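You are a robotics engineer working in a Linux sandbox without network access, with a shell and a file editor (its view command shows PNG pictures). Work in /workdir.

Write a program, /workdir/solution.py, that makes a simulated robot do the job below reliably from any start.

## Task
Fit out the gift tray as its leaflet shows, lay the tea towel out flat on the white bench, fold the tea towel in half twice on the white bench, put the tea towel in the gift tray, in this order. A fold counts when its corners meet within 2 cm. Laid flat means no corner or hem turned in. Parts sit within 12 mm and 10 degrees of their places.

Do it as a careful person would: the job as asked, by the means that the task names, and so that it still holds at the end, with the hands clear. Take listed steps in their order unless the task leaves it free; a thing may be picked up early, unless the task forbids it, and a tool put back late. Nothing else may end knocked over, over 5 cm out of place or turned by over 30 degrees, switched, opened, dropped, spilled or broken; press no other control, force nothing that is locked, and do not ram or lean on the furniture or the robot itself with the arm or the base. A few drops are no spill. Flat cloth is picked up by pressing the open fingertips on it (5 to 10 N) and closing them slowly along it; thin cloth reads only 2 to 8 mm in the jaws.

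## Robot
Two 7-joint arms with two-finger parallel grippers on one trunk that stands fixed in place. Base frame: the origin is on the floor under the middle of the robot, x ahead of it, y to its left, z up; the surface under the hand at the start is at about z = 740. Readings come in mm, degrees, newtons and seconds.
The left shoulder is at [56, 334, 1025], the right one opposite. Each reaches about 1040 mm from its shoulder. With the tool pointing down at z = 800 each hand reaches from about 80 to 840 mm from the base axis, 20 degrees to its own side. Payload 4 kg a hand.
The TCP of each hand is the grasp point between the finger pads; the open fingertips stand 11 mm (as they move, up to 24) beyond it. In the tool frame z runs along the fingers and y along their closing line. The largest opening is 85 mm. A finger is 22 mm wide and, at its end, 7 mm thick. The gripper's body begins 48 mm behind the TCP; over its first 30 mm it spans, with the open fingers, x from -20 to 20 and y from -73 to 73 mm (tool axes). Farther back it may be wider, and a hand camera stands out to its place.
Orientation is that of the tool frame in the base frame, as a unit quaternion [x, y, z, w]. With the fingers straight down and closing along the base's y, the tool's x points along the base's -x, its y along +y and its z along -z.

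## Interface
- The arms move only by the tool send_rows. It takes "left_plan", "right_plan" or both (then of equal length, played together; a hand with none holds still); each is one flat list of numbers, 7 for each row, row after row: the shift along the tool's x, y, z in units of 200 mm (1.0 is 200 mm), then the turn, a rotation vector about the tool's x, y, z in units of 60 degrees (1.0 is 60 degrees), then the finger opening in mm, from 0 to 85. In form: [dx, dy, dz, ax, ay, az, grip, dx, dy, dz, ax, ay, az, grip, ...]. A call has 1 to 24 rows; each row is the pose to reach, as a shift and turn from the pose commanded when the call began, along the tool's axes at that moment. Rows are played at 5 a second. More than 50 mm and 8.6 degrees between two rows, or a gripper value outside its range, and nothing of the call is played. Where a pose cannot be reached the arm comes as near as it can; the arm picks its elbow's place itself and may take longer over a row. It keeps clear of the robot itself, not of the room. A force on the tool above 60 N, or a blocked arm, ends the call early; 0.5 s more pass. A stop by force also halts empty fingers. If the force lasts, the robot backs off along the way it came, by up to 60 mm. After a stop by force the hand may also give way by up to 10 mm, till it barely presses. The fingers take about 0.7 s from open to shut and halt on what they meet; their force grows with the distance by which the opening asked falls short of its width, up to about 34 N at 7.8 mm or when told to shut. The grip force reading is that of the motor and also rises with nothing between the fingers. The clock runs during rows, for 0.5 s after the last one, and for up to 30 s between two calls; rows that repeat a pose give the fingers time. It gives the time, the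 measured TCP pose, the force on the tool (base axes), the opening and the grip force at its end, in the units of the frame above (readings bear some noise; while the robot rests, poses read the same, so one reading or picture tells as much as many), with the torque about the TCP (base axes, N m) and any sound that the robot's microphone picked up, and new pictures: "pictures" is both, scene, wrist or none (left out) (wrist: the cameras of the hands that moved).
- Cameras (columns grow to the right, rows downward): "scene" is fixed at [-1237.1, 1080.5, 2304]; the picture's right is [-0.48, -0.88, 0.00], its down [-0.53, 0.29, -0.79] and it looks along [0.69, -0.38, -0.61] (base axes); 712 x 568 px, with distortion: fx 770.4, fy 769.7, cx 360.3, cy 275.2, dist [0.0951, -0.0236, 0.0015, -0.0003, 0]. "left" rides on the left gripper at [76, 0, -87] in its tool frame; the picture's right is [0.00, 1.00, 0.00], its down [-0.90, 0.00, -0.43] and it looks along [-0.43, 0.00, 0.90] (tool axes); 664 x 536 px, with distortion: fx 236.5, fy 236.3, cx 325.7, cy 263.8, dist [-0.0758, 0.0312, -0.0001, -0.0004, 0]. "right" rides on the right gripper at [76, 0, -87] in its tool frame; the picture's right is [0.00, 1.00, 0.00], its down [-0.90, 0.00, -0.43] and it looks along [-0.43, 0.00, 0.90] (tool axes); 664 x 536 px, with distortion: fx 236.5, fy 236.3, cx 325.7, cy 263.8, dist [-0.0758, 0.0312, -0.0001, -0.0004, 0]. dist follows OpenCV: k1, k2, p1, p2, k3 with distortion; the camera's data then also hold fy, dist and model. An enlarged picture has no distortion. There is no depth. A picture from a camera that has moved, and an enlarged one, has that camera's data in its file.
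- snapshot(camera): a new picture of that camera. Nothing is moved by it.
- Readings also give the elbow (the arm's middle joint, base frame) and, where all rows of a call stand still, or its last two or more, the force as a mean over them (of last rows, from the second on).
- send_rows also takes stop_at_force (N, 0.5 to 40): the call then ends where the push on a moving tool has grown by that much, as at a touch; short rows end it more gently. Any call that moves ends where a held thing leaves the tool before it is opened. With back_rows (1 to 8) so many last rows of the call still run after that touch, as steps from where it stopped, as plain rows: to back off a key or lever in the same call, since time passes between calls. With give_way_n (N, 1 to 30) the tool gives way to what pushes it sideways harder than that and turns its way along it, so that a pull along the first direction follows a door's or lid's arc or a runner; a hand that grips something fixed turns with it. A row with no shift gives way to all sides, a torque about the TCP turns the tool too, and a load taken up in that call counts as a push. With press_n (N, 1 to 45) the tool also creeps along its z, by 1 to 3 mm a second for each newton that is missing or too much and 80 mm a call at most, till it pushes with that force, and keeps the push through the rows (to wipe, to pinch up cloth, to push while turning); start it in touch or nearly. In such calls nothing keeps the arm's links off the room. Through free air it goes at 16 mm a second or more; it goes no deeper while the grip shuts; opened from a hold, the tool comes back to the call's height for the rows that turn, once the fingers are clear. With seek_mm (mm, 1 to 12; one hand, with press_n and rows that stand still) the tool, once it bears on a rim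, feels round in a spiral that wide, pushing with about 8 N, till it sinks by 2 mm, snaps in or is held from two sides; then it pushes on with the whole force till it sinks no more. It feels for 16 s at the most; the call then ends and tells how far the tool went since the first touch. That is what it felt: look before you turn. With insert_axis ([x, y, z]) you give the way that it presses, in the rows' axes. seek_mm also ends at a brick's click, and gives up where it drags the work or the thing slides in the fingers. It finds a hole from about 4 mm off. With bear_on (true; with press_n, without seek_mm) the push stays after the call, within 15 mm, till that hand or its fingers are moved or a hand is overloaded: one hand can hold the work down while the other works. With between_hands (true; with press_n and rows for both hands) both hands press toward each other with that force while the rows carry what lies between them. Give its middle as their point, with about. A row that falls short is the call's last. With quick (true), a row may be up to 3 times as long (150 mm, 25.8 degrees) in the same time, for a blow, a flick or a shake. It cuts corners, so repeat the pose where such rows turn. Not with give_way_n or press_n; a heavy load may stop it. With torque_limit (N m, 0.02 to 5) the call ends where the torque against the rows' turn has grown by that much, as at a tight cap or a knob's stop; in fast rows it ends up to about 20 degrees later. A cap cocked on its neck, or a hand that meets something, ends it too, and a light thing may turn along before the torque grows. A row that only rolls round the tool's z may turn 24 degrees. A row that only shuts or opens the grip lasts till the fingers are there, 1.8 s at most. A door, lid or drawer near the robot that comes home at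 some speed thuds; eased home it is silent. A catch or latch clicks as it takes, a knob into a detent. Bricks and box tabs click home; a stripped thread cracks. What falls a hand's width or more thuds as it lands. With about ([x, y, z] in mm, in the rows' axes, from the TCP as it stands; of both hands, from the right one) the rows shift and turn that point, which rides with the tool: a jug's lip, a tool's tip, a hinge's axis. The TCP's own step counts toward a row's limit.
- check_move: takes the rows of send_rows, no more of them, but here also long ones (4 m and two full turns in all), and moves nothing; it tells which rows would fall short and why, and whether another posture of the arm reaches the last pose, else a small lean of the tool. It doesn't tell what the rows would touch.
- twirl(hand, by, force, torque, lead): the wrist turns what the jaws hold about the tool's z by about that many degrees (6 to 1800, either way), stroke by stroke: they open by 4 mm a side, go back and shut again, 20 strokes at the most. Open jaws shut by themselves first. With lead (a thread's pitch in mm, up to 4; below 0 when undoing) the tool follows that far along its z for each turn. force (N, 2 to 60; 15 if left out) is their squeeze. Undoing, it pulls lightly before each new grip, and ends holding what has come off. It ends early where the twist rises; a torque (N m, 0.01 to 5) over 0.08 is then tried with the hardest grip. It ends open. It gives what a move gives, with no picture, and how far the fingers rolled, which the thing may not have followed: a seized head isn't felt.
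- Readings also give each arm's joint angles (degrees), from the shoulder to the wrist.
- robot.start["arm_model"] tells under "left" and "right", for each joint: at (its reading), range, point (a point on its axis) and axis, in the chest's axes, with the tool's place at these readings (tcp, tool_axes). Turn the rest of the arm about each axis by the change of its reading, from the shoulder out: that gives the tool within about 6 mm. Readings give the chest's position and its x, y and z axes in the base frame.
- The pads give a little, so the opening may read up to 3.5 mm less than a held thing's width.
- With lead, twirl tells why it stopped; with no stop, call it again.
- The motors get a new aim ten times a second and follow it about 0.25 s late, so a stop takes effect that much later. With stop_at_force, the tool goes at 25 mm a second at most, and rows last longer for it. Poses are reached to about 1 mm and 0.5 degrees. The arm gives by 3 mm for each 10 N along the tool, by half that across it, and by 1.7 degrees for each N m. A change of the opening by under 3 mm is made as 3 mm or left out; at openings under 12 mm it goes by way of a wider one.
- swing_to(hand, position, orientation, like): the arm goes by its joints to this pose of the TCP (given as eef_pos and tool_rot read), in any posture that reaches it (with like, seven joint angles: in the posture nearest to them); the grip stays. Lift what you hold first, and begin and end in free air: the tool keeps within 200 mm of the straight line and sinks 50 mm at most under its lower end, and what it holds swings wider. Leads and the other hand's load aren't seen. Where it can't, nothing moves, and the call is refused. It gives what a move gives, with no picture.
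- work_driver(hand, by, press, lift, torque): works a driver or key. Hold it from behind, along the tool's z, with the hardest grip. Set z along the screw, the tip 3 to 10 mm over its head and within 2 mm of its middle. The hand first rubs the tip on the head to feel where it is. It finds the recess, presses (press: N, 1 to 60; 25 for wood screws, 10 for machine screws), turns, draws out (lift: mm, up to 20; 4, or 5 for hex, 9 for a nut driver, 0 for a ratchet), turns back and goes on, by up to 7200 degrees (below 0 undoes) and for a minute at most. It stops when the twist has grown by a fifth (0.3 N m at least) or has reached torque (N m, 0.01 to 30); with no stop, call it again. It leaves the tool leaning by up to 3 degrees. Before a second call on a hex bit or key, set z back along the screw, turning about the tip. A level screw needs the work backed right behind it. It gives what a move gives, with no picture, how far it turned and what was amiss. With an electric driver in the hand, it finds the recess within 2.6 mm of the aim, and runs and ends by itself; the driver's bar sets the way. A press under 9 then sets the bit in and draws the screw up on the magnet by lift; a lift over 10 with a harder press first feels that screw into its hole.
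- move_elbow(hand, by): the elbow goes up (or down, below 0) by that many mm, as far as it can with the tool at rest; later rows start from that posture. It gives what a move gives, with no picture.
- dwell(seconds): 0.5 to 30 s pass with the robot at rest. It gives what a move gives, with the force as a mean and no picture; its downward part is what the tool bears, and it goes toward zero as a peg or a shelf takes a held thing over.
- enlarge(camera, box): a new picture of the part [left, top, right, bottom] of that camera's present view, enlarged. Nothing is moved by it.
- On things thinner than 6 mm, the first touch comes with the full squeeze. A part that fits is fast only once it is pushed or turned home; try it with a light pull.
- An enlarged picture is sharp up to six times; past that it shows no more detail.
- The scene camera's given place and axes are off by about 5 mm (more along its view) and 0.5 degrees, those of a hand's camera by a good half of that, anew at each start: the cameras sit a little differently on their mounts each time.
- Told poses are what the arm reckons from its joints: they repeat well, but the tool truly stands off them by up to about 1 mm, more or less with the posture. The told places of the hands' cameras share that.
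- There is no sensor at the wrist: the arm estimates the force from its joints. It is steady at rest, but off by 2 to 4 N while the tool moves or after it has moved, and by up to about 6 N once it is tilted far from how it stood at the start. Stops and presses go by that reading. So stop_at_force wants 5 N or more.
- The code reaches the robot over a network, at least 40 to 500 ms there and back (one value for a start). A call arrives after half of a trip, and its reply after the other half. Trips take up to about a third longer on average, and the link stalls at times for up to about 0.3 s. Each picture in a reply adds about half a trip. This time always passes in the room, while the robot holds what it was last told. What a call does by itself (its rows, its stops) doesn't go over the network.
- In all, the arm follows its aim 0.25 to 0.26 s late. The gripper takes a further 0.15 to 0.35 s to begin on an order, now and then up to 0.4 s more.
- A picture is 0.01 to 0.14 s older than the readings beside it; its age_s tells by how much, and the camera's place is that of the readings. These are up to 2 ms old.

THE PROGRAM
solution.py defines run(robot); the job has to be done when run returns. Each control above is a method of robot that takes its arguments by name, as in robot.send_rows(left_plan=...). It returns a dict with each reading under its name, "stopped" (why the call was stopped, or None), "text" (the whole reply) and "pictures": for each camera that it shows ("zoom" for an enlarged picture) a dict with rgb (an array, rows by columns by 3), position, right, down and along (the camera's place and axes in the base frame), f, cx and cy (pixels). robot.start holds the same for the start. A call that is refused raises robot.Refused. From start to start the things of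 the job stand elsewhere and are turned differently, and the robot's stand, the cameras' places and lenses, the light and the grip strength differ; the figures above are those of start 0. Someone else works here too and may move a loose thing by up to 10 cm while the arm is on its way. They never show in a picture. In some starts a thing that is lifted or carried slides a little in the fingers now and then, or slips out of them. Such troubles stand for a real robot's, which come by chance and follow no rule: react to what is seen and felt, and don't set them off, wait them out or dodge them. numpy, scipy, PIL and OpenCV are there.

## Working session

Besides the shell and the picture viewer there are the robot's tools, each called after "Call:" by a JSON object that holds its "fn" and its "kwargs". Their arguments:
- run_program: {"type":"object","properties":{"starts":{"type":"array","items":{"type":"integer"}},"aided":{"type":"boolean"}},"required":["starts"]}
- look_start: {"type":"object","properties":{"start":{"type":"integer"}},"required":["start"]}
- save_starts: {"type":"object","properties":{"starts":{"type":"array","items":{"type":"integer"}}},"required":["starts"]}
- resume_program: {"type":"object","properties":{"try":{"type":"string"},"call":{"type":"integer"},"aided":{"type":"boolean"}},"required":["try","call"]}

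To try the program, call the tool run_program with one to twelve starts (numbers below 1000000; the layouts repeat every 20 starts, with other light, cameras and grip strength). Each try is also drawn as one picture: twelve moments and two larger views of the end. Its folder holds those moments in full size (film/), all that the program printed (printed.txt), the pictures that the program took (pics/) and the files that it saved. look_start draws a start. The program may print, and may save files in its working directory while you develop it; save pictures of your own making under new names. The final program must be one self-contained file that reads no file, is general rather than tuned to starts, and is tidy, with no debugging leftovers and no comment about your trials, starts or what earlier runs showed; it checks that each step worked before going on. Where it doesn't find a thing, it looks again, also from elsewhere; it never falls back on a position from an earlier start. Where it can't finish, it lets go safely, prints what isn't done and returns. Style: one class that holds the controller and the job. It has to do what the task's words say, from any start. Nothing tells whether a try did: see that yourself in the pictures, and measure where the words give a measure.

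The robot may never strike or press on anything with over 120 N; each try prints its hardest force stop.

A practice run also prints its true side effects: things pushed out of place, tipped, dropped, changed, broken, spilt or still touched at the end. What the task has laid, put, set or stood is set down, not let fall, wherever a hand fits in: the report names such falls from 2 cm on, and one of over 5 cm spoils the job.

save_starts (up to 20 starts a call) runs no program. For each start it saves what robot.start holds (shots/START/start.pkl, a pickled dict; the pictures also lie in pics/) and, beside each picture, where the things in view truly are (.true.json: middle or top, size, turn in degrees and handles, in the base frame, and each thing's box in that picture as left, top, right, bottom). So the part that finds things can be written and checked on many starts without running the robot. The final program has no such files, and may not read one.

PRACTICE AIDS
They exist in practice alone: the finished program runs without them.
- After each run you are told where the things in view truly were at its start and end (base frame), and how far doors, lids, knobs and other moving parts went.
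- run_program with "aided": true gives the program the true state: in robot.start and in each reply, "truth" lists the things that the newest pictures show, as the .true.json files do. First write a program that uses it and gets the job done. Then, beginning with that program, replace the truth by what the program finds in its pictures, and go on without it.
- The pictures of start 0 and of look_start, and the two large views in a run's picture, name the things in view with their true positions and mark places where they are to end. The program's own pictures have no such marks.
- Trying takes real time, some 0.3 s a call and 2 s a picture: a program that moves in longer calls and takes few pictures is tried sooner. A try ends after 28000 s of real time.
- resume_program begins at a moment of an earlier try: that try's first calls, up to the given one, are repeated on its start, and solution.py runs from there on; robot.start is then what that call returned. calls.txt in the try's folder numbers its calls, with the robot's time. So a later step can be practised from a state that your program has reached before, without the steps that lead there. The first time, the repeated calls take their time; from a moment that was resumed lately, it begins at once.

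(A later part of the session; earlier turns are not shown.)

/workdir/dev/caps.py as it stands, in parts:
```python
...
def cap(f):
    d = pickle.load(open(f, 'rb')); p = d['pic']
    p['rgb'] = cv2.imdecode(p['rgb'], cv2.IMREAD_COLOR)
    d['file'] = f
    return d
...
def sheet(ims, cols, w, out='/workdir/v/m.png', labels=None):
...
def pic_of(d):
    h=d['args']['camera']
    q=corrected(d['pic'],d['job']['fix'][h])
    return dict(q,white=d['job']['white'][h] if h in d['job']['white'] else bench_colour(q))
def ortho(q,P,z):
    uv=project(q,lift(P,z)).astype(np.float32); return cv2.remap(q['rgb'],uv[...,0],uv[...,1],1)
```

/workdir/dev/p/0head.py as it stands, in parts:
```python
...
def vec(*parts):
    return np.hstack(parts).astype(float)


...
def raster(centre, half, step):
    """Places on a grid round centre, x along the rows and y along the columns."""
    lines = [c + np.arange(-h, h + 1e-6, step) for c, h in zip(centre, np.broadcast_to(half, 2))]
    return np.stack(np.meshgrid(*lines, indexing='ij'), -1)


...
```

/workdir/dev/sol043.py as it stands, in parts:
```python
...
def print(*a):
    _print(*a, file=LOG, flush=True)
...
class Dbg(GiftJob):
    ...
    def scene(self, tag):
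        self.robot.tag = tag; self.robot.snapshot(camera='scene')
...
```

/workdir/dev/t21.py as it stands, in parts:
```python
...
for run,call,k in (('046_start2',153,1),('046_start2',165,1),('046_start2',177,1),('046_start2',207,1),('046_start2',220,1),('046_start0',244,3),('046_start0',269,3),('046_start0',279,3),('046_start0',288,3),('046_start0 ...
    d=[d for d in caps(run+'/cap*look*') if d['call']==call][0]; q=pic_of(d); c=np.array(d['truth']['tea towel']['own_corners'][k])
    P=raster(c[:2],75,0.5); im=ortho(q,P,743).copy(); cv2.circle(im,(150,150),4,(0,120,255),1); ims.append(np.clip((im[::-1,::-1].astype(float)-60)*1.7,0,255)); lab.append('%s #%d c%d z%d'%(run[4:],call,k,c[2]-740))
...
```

View /workdir/v/m1.png

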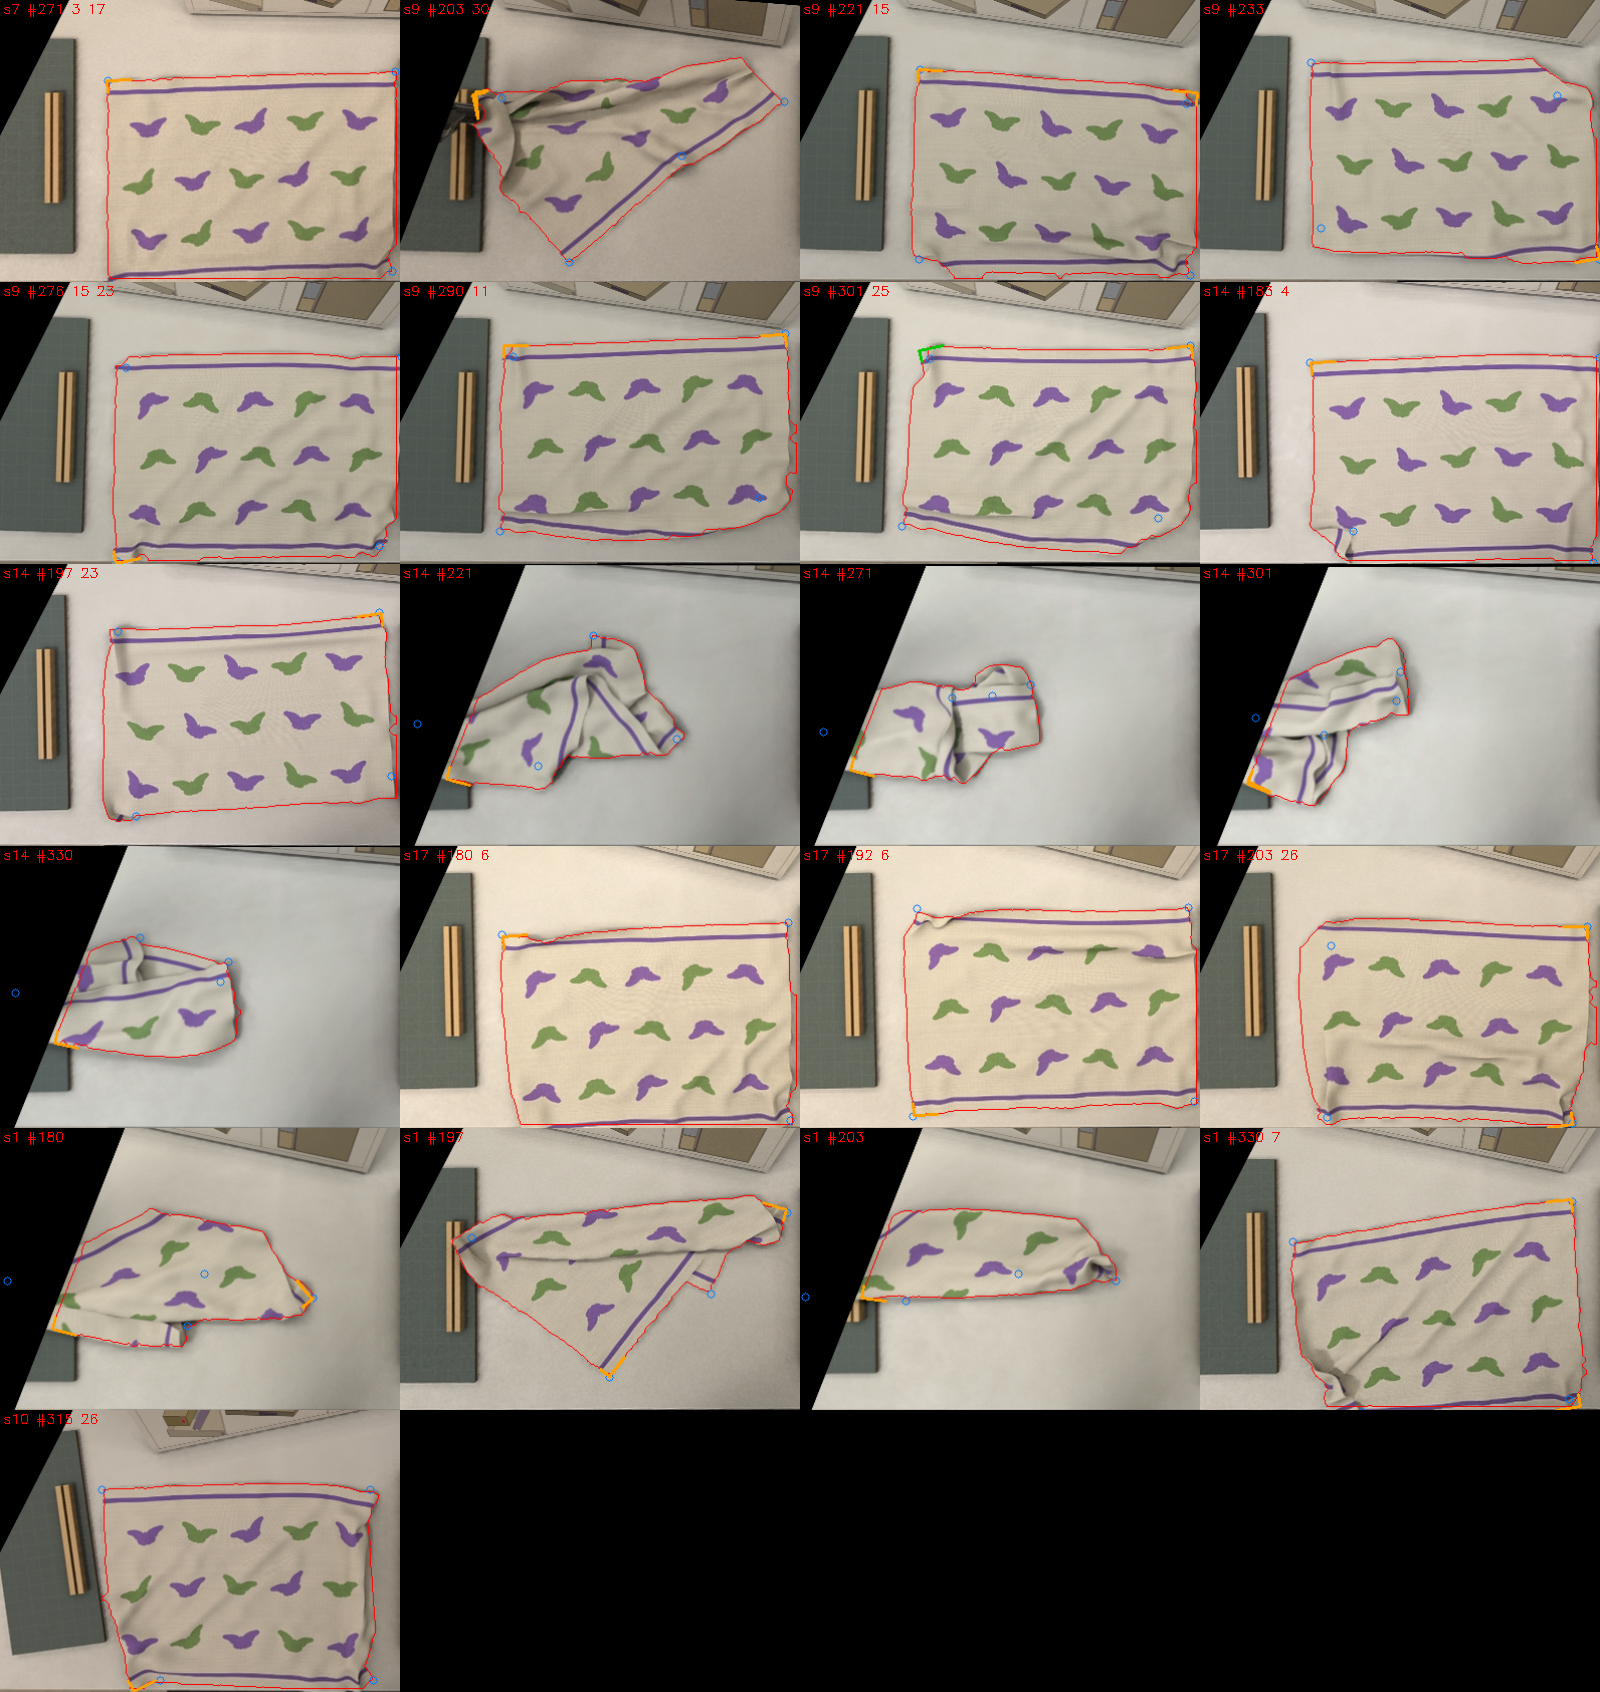

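View /workdir/v/m.png

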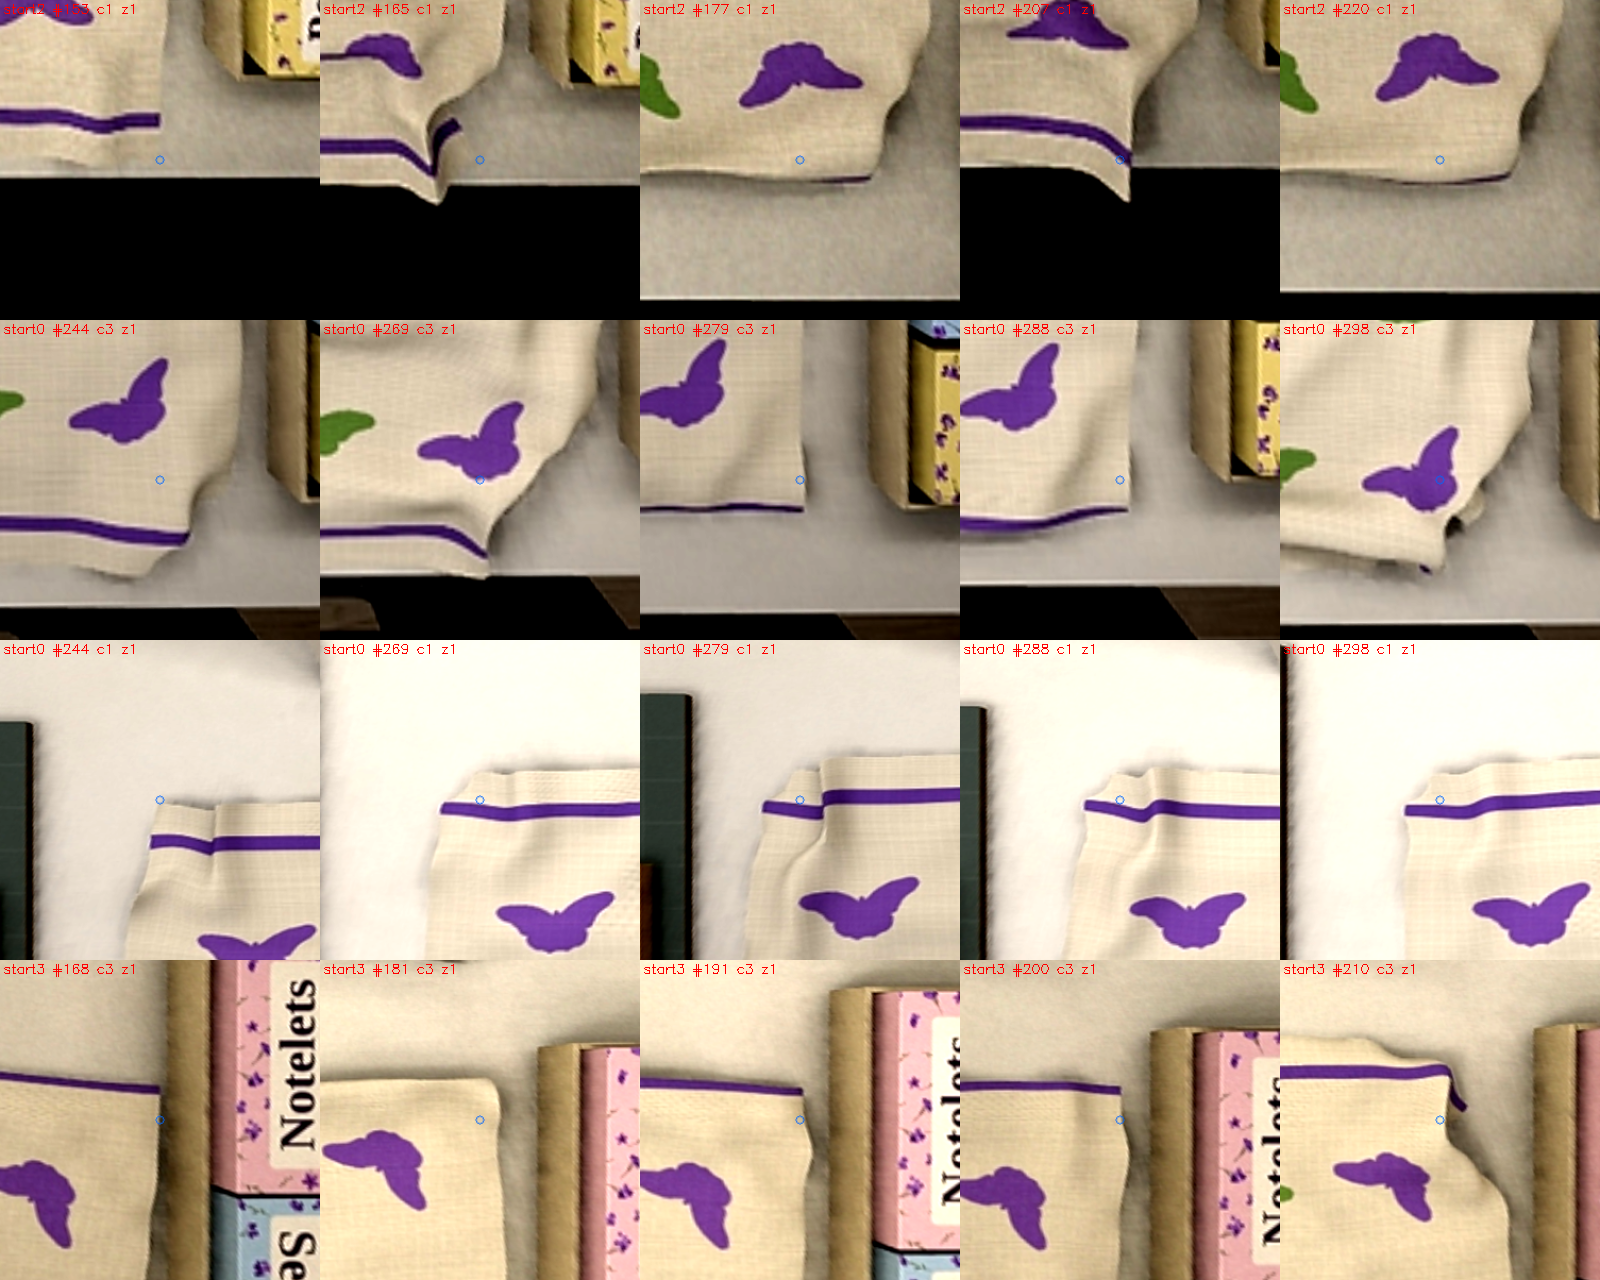

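```bash
cd /workdir; for k in 0 1 2 3 6 7 8 9 10 13 14 17; do echo "=== $k"; sed -n '/^END/,$p' runs/046_start$k/log.txt | grep  "pinch\|lookR" | head -6 | sed 's/#[0-9]* *//; s/pinch //; s/t[0-9]* look//' | tr '\n' '|'; echo; done; cd dev
cat > t22.py <<'E'
from caps import *
ims=[];lab=[]
for k in (0,1,2,3,6,7,8,9,10,13,14,17):
  D=[cap(f) for f in sorted(glob.glob('/workdir/runs/046_start%d/cap*look*'%k))[:3]]
  for d in D:
    q=pic_of(d); j=d['job']; P=raster((j["edge"]+230,j["side"]+280),(180,250),1.5); im=ortho(q,P,743).copy()
    def px(p): return tuple(int(v) for v in np.round((p-P[0,0])/1.5)[::-1])
    im=np.ascontiguousarray(im[::-1,::-1]); H,W=im.shape[:2]
    for i,c in enumerate(d['truth']['tea towel']['own_corners']):
        u,v=px(vec(c[:2])); cv2.circle(im,(W-1-u,H-1-v),3,(0,120,255),1); cv2.putText(im,str(i),(W-u+3,H-v),0,0.45,(255,0,0),1)
    ims.append(im); lab.append('s%d #%d'%(k,d['call']))
sheet(ims,6,300,labels=lab)
E
python3 t22.py
```

```text
=== 0
l [210,326] y125 l0 c3:41 w [3.6]|R 436|r [216,194] y206 l0 c1:39 w [2.7]|R 442|l [147,352] y216 l0 c0:39 r [299,79] y198 l0 c1:29 w [2.7, 8.4]|l [256,367] y255 l0 c3:32 w [2.7]|
=== 1
l [358,166] y170 l13 c2:45 w [2.8]|R 331|l [196,294] y243 l0 c0:42 w [2.8]|R 435|r [177,188] y232 l0 c2:40 w [2.3]|R 496|
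=== 2
l [334,190] y182 l3 c2:28 w [3.6]|R 380|l [191,246] y230 l0 c0:41 w [2.9]|R 470|r [203,159] y321 l0 c2:41 w [2.9]|R 388|
=== 3
l [306,359] y292 l0 c0:29 w [3.6]|R 413|l [222,221] y147 l0 c1:40 w [3.2]|R 407|l [209,226] y148 l0 c0:37 w [2.4]|R 371|
=== 6
l [359,167] y169 l15 c2:41 w [2.9]|R 320|l [186,292] y99 l0 c0:15 w [5.9]|R 325|l [240,316] y156 l0 c1:38 w [3.2]|R 364|
=== 7
l [378,133] y167 l29 c2:42 w [5.3]|R 391|l [332,265] y132 l0 c0:41 w [3.6]|R 333|l [210,295] y133 l0 c2:35 w [6.7]|R 353|
=== 8
l [352,393] y111 l0 c3:47 w [0.0]|l [344,390] y111 l0 c3:39 w [0.0]|!! a corner of the tea towel wasn't pinched up|l [336,356] y222 l0 c3:40 w [3.2]|R 469|r [203,159] y215 l0 c1:38 w [3.2]|
=== 9
l [257,320] y113 l0 c3:40 w [3.6]|R 442|r [184,172] y282 l6 c1:5 w [4.0]|R 461|l [132,341] y206 l0 c0:40 w [2.4]|R 434|
=== 10
l [382,153] y190 l15 c2:47 w [9.6]|R 329|l [195,288] y106 l0 c0:18 w [2.8]|R 348|l [260,293] y130 l0 c2:46 w [2.0]|R 407|
=== 13
l [383,208] y182 l8 c2:21 w [10.1]|R 385|l [255,254] y156 l0 c0:41 w [3.5]|R 432|r [155,201] y161 l0 c2:40 w [3.5]|R 433|
=== 14
l [318,336] y111 l0 c3:40 w [4.4]|R 391|l [246,243] y146 l0 c1:7 w [11.6]|R 343|l [209,290] y222 l0 c0:36 w [3.6]|R 423|
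=== 17
l [227,271] y125 l0 c3:39 w [3.6]|R 394|l [234,237] y133 l0 c1:12 w [4.5]|R 365|l [161,257] y114 l0 c0:38 w [3.9]|R 377|
```

View /workdir/v/m.png

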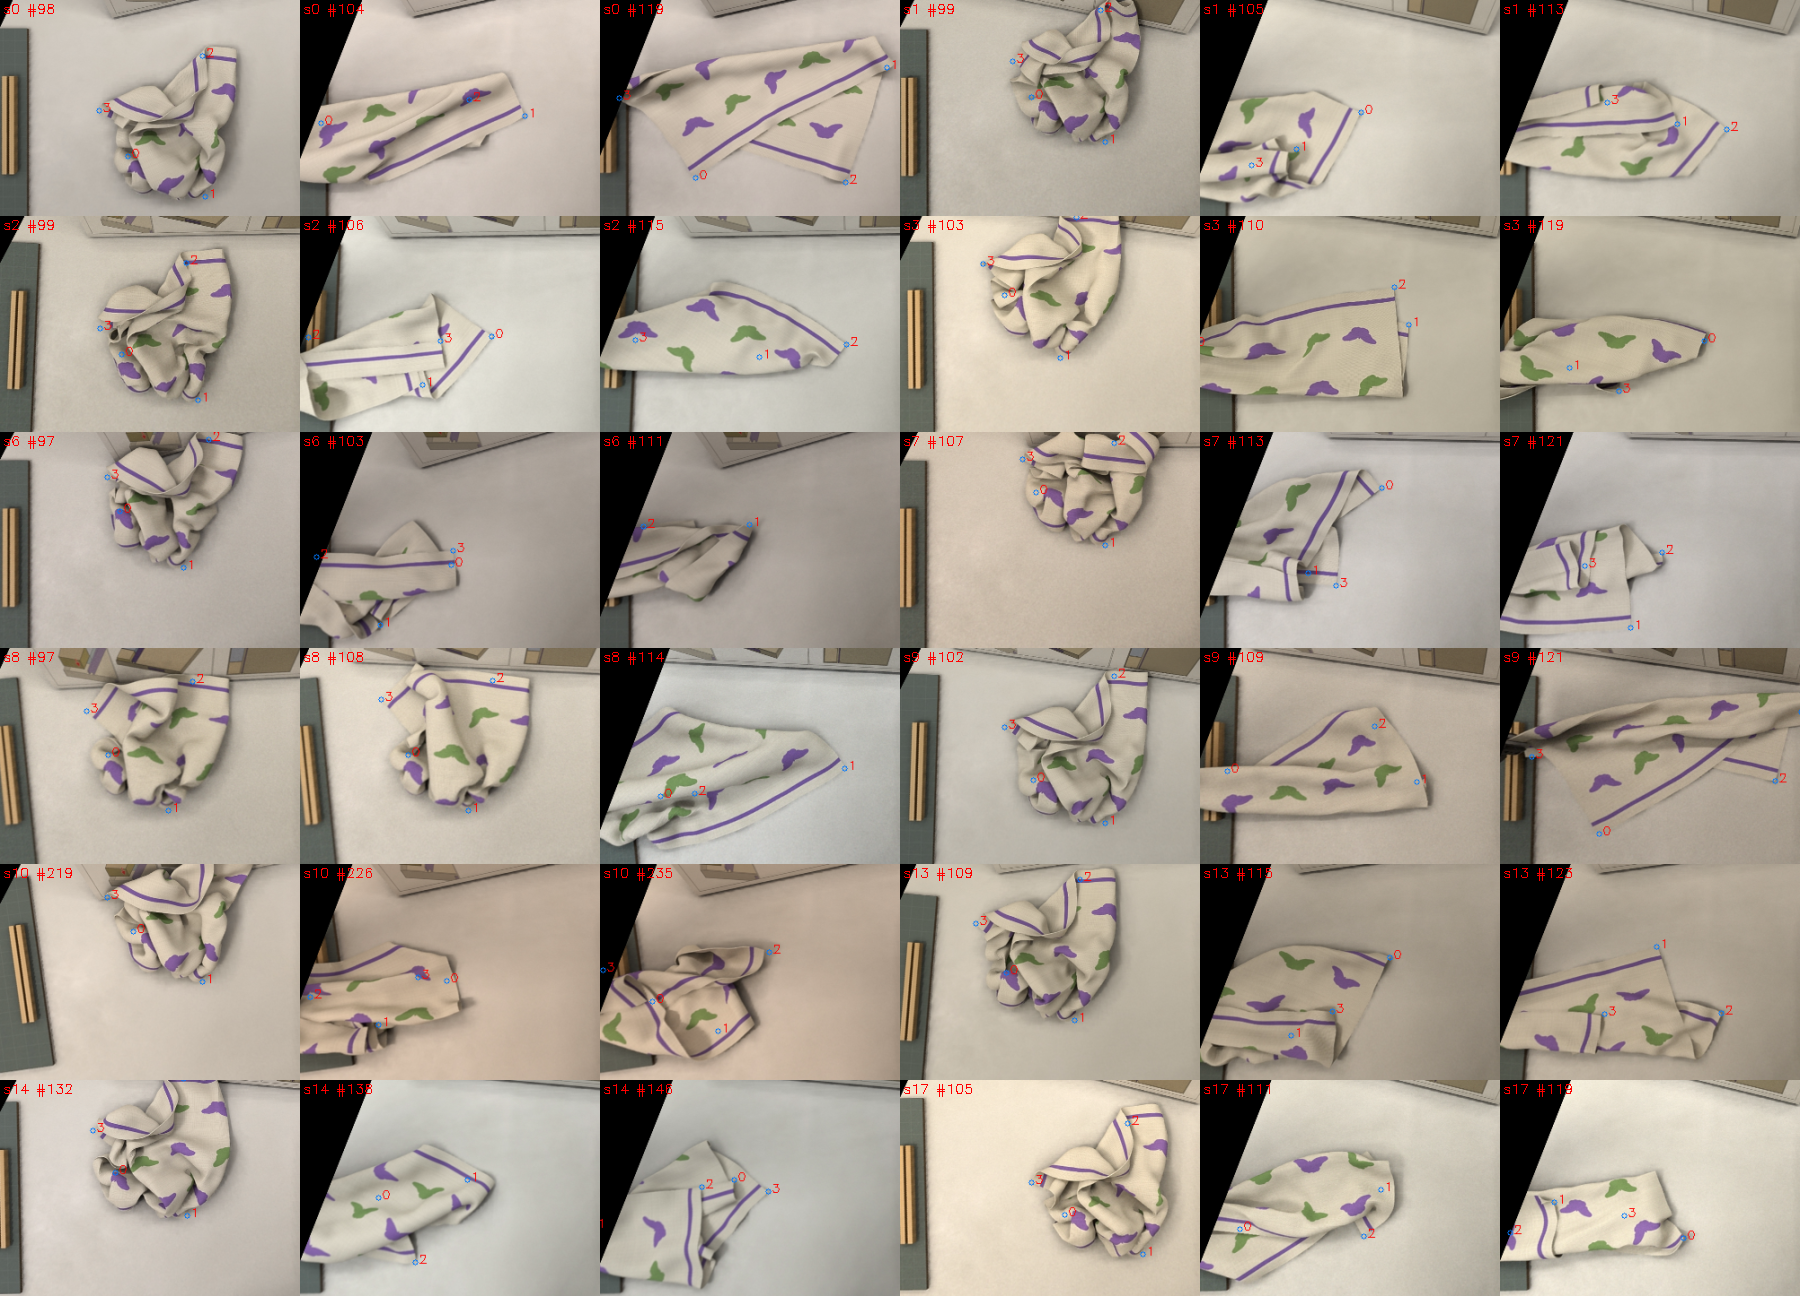

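```bash
cd /workdir; ls runs/046_start0/film; python3 - <<'E'
import cv2,glob,numpy as np
fs=sorted(glob.glob('runs/046_start*/film/*.png')+glob.glob('runs/046_start*/film/*.jpg')); print(len(fs), cv2.imread(fs[0]).shape)
E
```

```text
00_0s.png
01_50s.png
02_79s.png
03_123s.png
04_155s.png
05_226s.png
06_283s.png
07_398s.png
08_503s.png
09_711s.png
10_840s.png
11_950s.png
144 (400, 640, 3)
```

View /workdir/runs/046_start17/film.png

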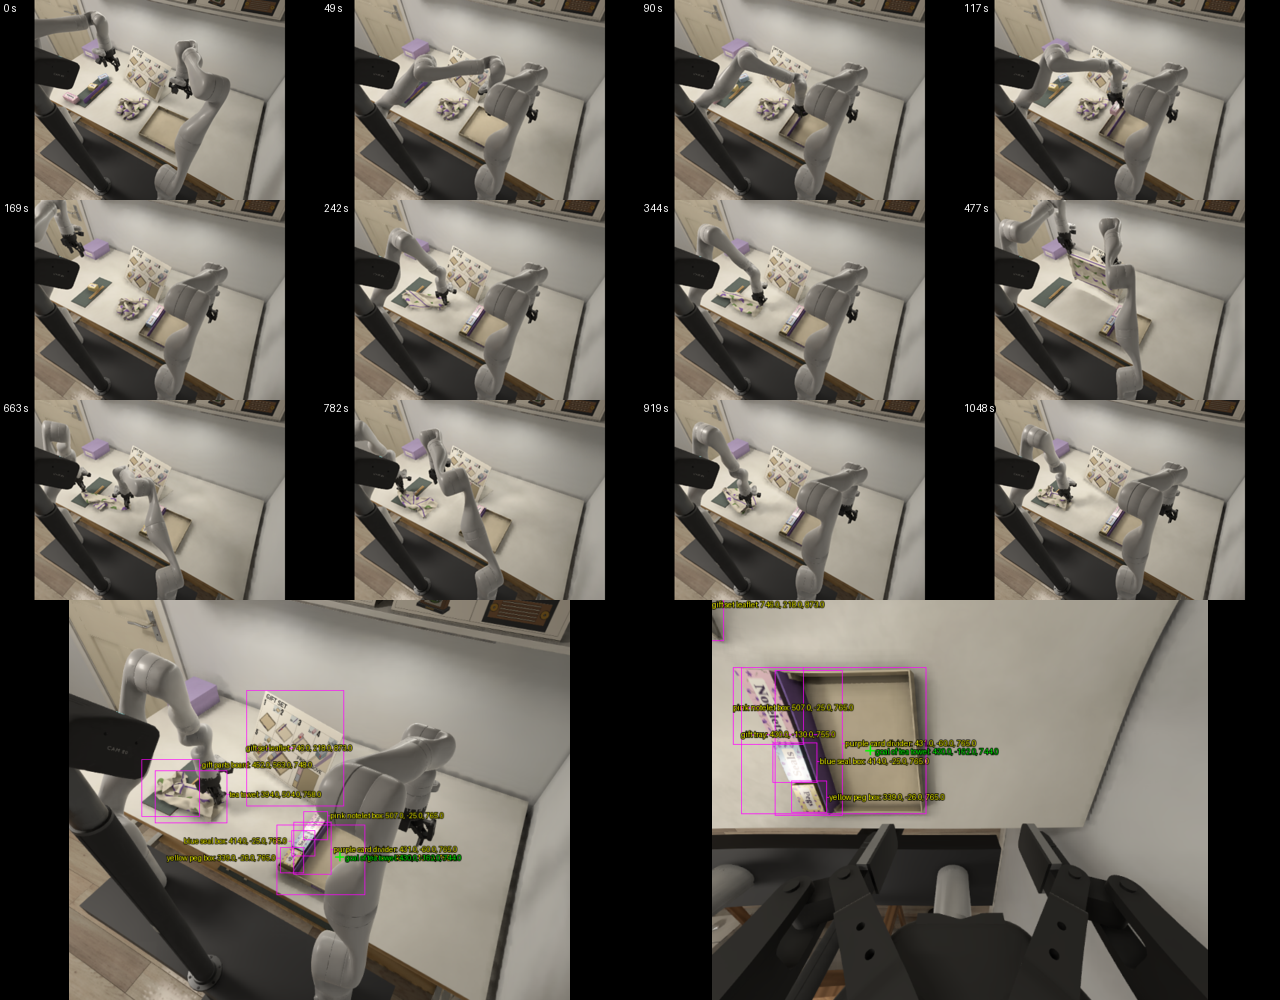

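```bash
cd /workdir; ls shots | head -30 | tr '\n' ' '; ls shots/0 shots/0/pics; python3 - <<'E'
import cv2,glob,numpy as np
ims=[]
for k in (0,1,3,5,8,15):
    f=sorted(glob.glob('shots/%d/pics/*scene.png'%k))[0]; ims.append(cv2.resize(cv2.imread(f),(600,480)))
cv2.imwrite('v/m.png',np.vstack([np.hstack(ims[:3]),np.hstack(ims[3:])]))
E
cat dev/sim.py | head -80
```

```text
0 1 10 11 12 13 14 15 16 17 18 19 2 20 21 22 23 24 25 26 27 28 29 3 30 31 32 33 34 35 shots/0:
pics
start.pkl

shots/0/pics:
000_left.json
000_left.png
000_left.true.json
000_right.json
000_right.png
000_right.true.json
000_scene.json
000_scene.png
000_scene.true.json
"""Dry run: ideal robot that just follows rows, to catch exceptions and unreachable poses."""
import sys,pickle,numpy as np
from caps import *
src=open('/workdir/solution.py').read(); G={}; exec(src[:src.index('import pickle, time, sys')],G)
J=G['GiftJob']
class R:
    Refused=Exception
    start=pickle.load(open('/workdir/shots/0/start.pkl','rb'))
class D(J):
    worst=[]; variant=1
    def play(s,paths,**o):
        for h,p in paths.items():
            for a in p:
                v=G['strain'](h,a[0],a[1],704); tw=G['twist'](h,a[0],a[1])
                if v>12 or abs(tw)>150: s.worst.append((sys._getframe(3).f_code.co_name+'/'+sys._getframe(2).f_code.co_name,h[0],int(v),int(tw),a[0].astype(int).tolist()))
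            s.at[h],s.axes[h],s.grip[h]=p[-1]; s.reply[h+'_grip_width']=max(p[-1][2],2)
        s.reply['right_elbow']=[0,0,2000]
        return True
    def swing(s,h,at,axes): s.at[h],s.axes[h]=at,axes
    def picture(s,h,box=None): return None
    def look(s,hand='left',leaflet=False):
        if hand=='left': s.park('right')
        s.view(s.spot(235,225-70*(hand=='right'))[:2],1180-40*(hand=='right'),180,None,hand); return s.q.pop(0)
    def pinch(s,poses):
        s.worst.append(('pinch%d'%len(s.worst),'',0,' '.join('%s y%d l%d'%(h[0],(bearing(q[1][:,1])-90)%360,np.degrees(np.arccos(min(1,-q[1][2,2])))) if q else h[0]+' NONE' for h,q in poses.items()))); return super().pinch(poses)
def rect(j,c,size,a=0):
    g=raster((0,0),np.array(size)/2,2).reshape(-1,2); return j.spot(*c)[:2]+g[:,:1]*heading(a)+g[:,1:]*heading(a+90)
def flat(j,c,a=0,l=433): return rect(j,c,(313,l),a),[rect(j,np.array(c)+k*138.5*heading(a),(6,l),a) for k in (-1,1)]
for tx,ty,depth in ((380,-130,340),(380,20,370),(430,-130,318),(430,-30,340),(480,-80,400),(480,20,345)):
    j=D(R()); j.worst=[]; j.tray=vec(tx,ty); j.edge,j.side,j.board,j.foot=tx-199,ty+135,470,vec(0,depth); j.reply['right_elbow']=[0,0,2000]
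    j.reply['left_joint angles']=j.reply['right_joint angles']=[0,20,0,0,0,0,0]
    for h in HANDS: j.swing(h,*G['PARKED'][h])
    try:
        j.q=[(rect(j,(165,420),(100,100),45),[]),(rect(j,(165,200),(100,100),45),[]),(rect(j,(250,320),(200,340),-15),[rect(j,(155,320),(6,340),-15)])]
        j.lay_by_diagonal(rect(j,(200,260),(150,150)),[]); print(j.take_top_hem(),end=' '); j.lay_by_hem(-1)
        for k in (1,0):
            cl,st=flat(j,(min(165,depth-162),229)); c,beyond=hem_corners(cl,st[k]); j.pinch_corners(c); j.lay_by_hem(-1 if beyond else 1)
        j.q=[flat(j,(165,210),0,380)]*(ty==20 or (tx,ty)==(480,-30))+[(rect(j,(153,156),(313,216)),[]),(rect(j,(199,190),(216,156)),[])]
        c=j.fold_once(st); c=j.fold_again(c); j.stow(c)
    except G['Stuck'] as e: print('STUCK',e)
    W={}
    for w in j.worst: W[w[:2]]=max(W.get(w[:2],w),w,key=lambda w:w[2])
    print(tx,ty,depth,' | '.join(w[3] for w in W.values() if not w[1]),*[w for w in W.values() if w[1]],sep='\n    ')
```

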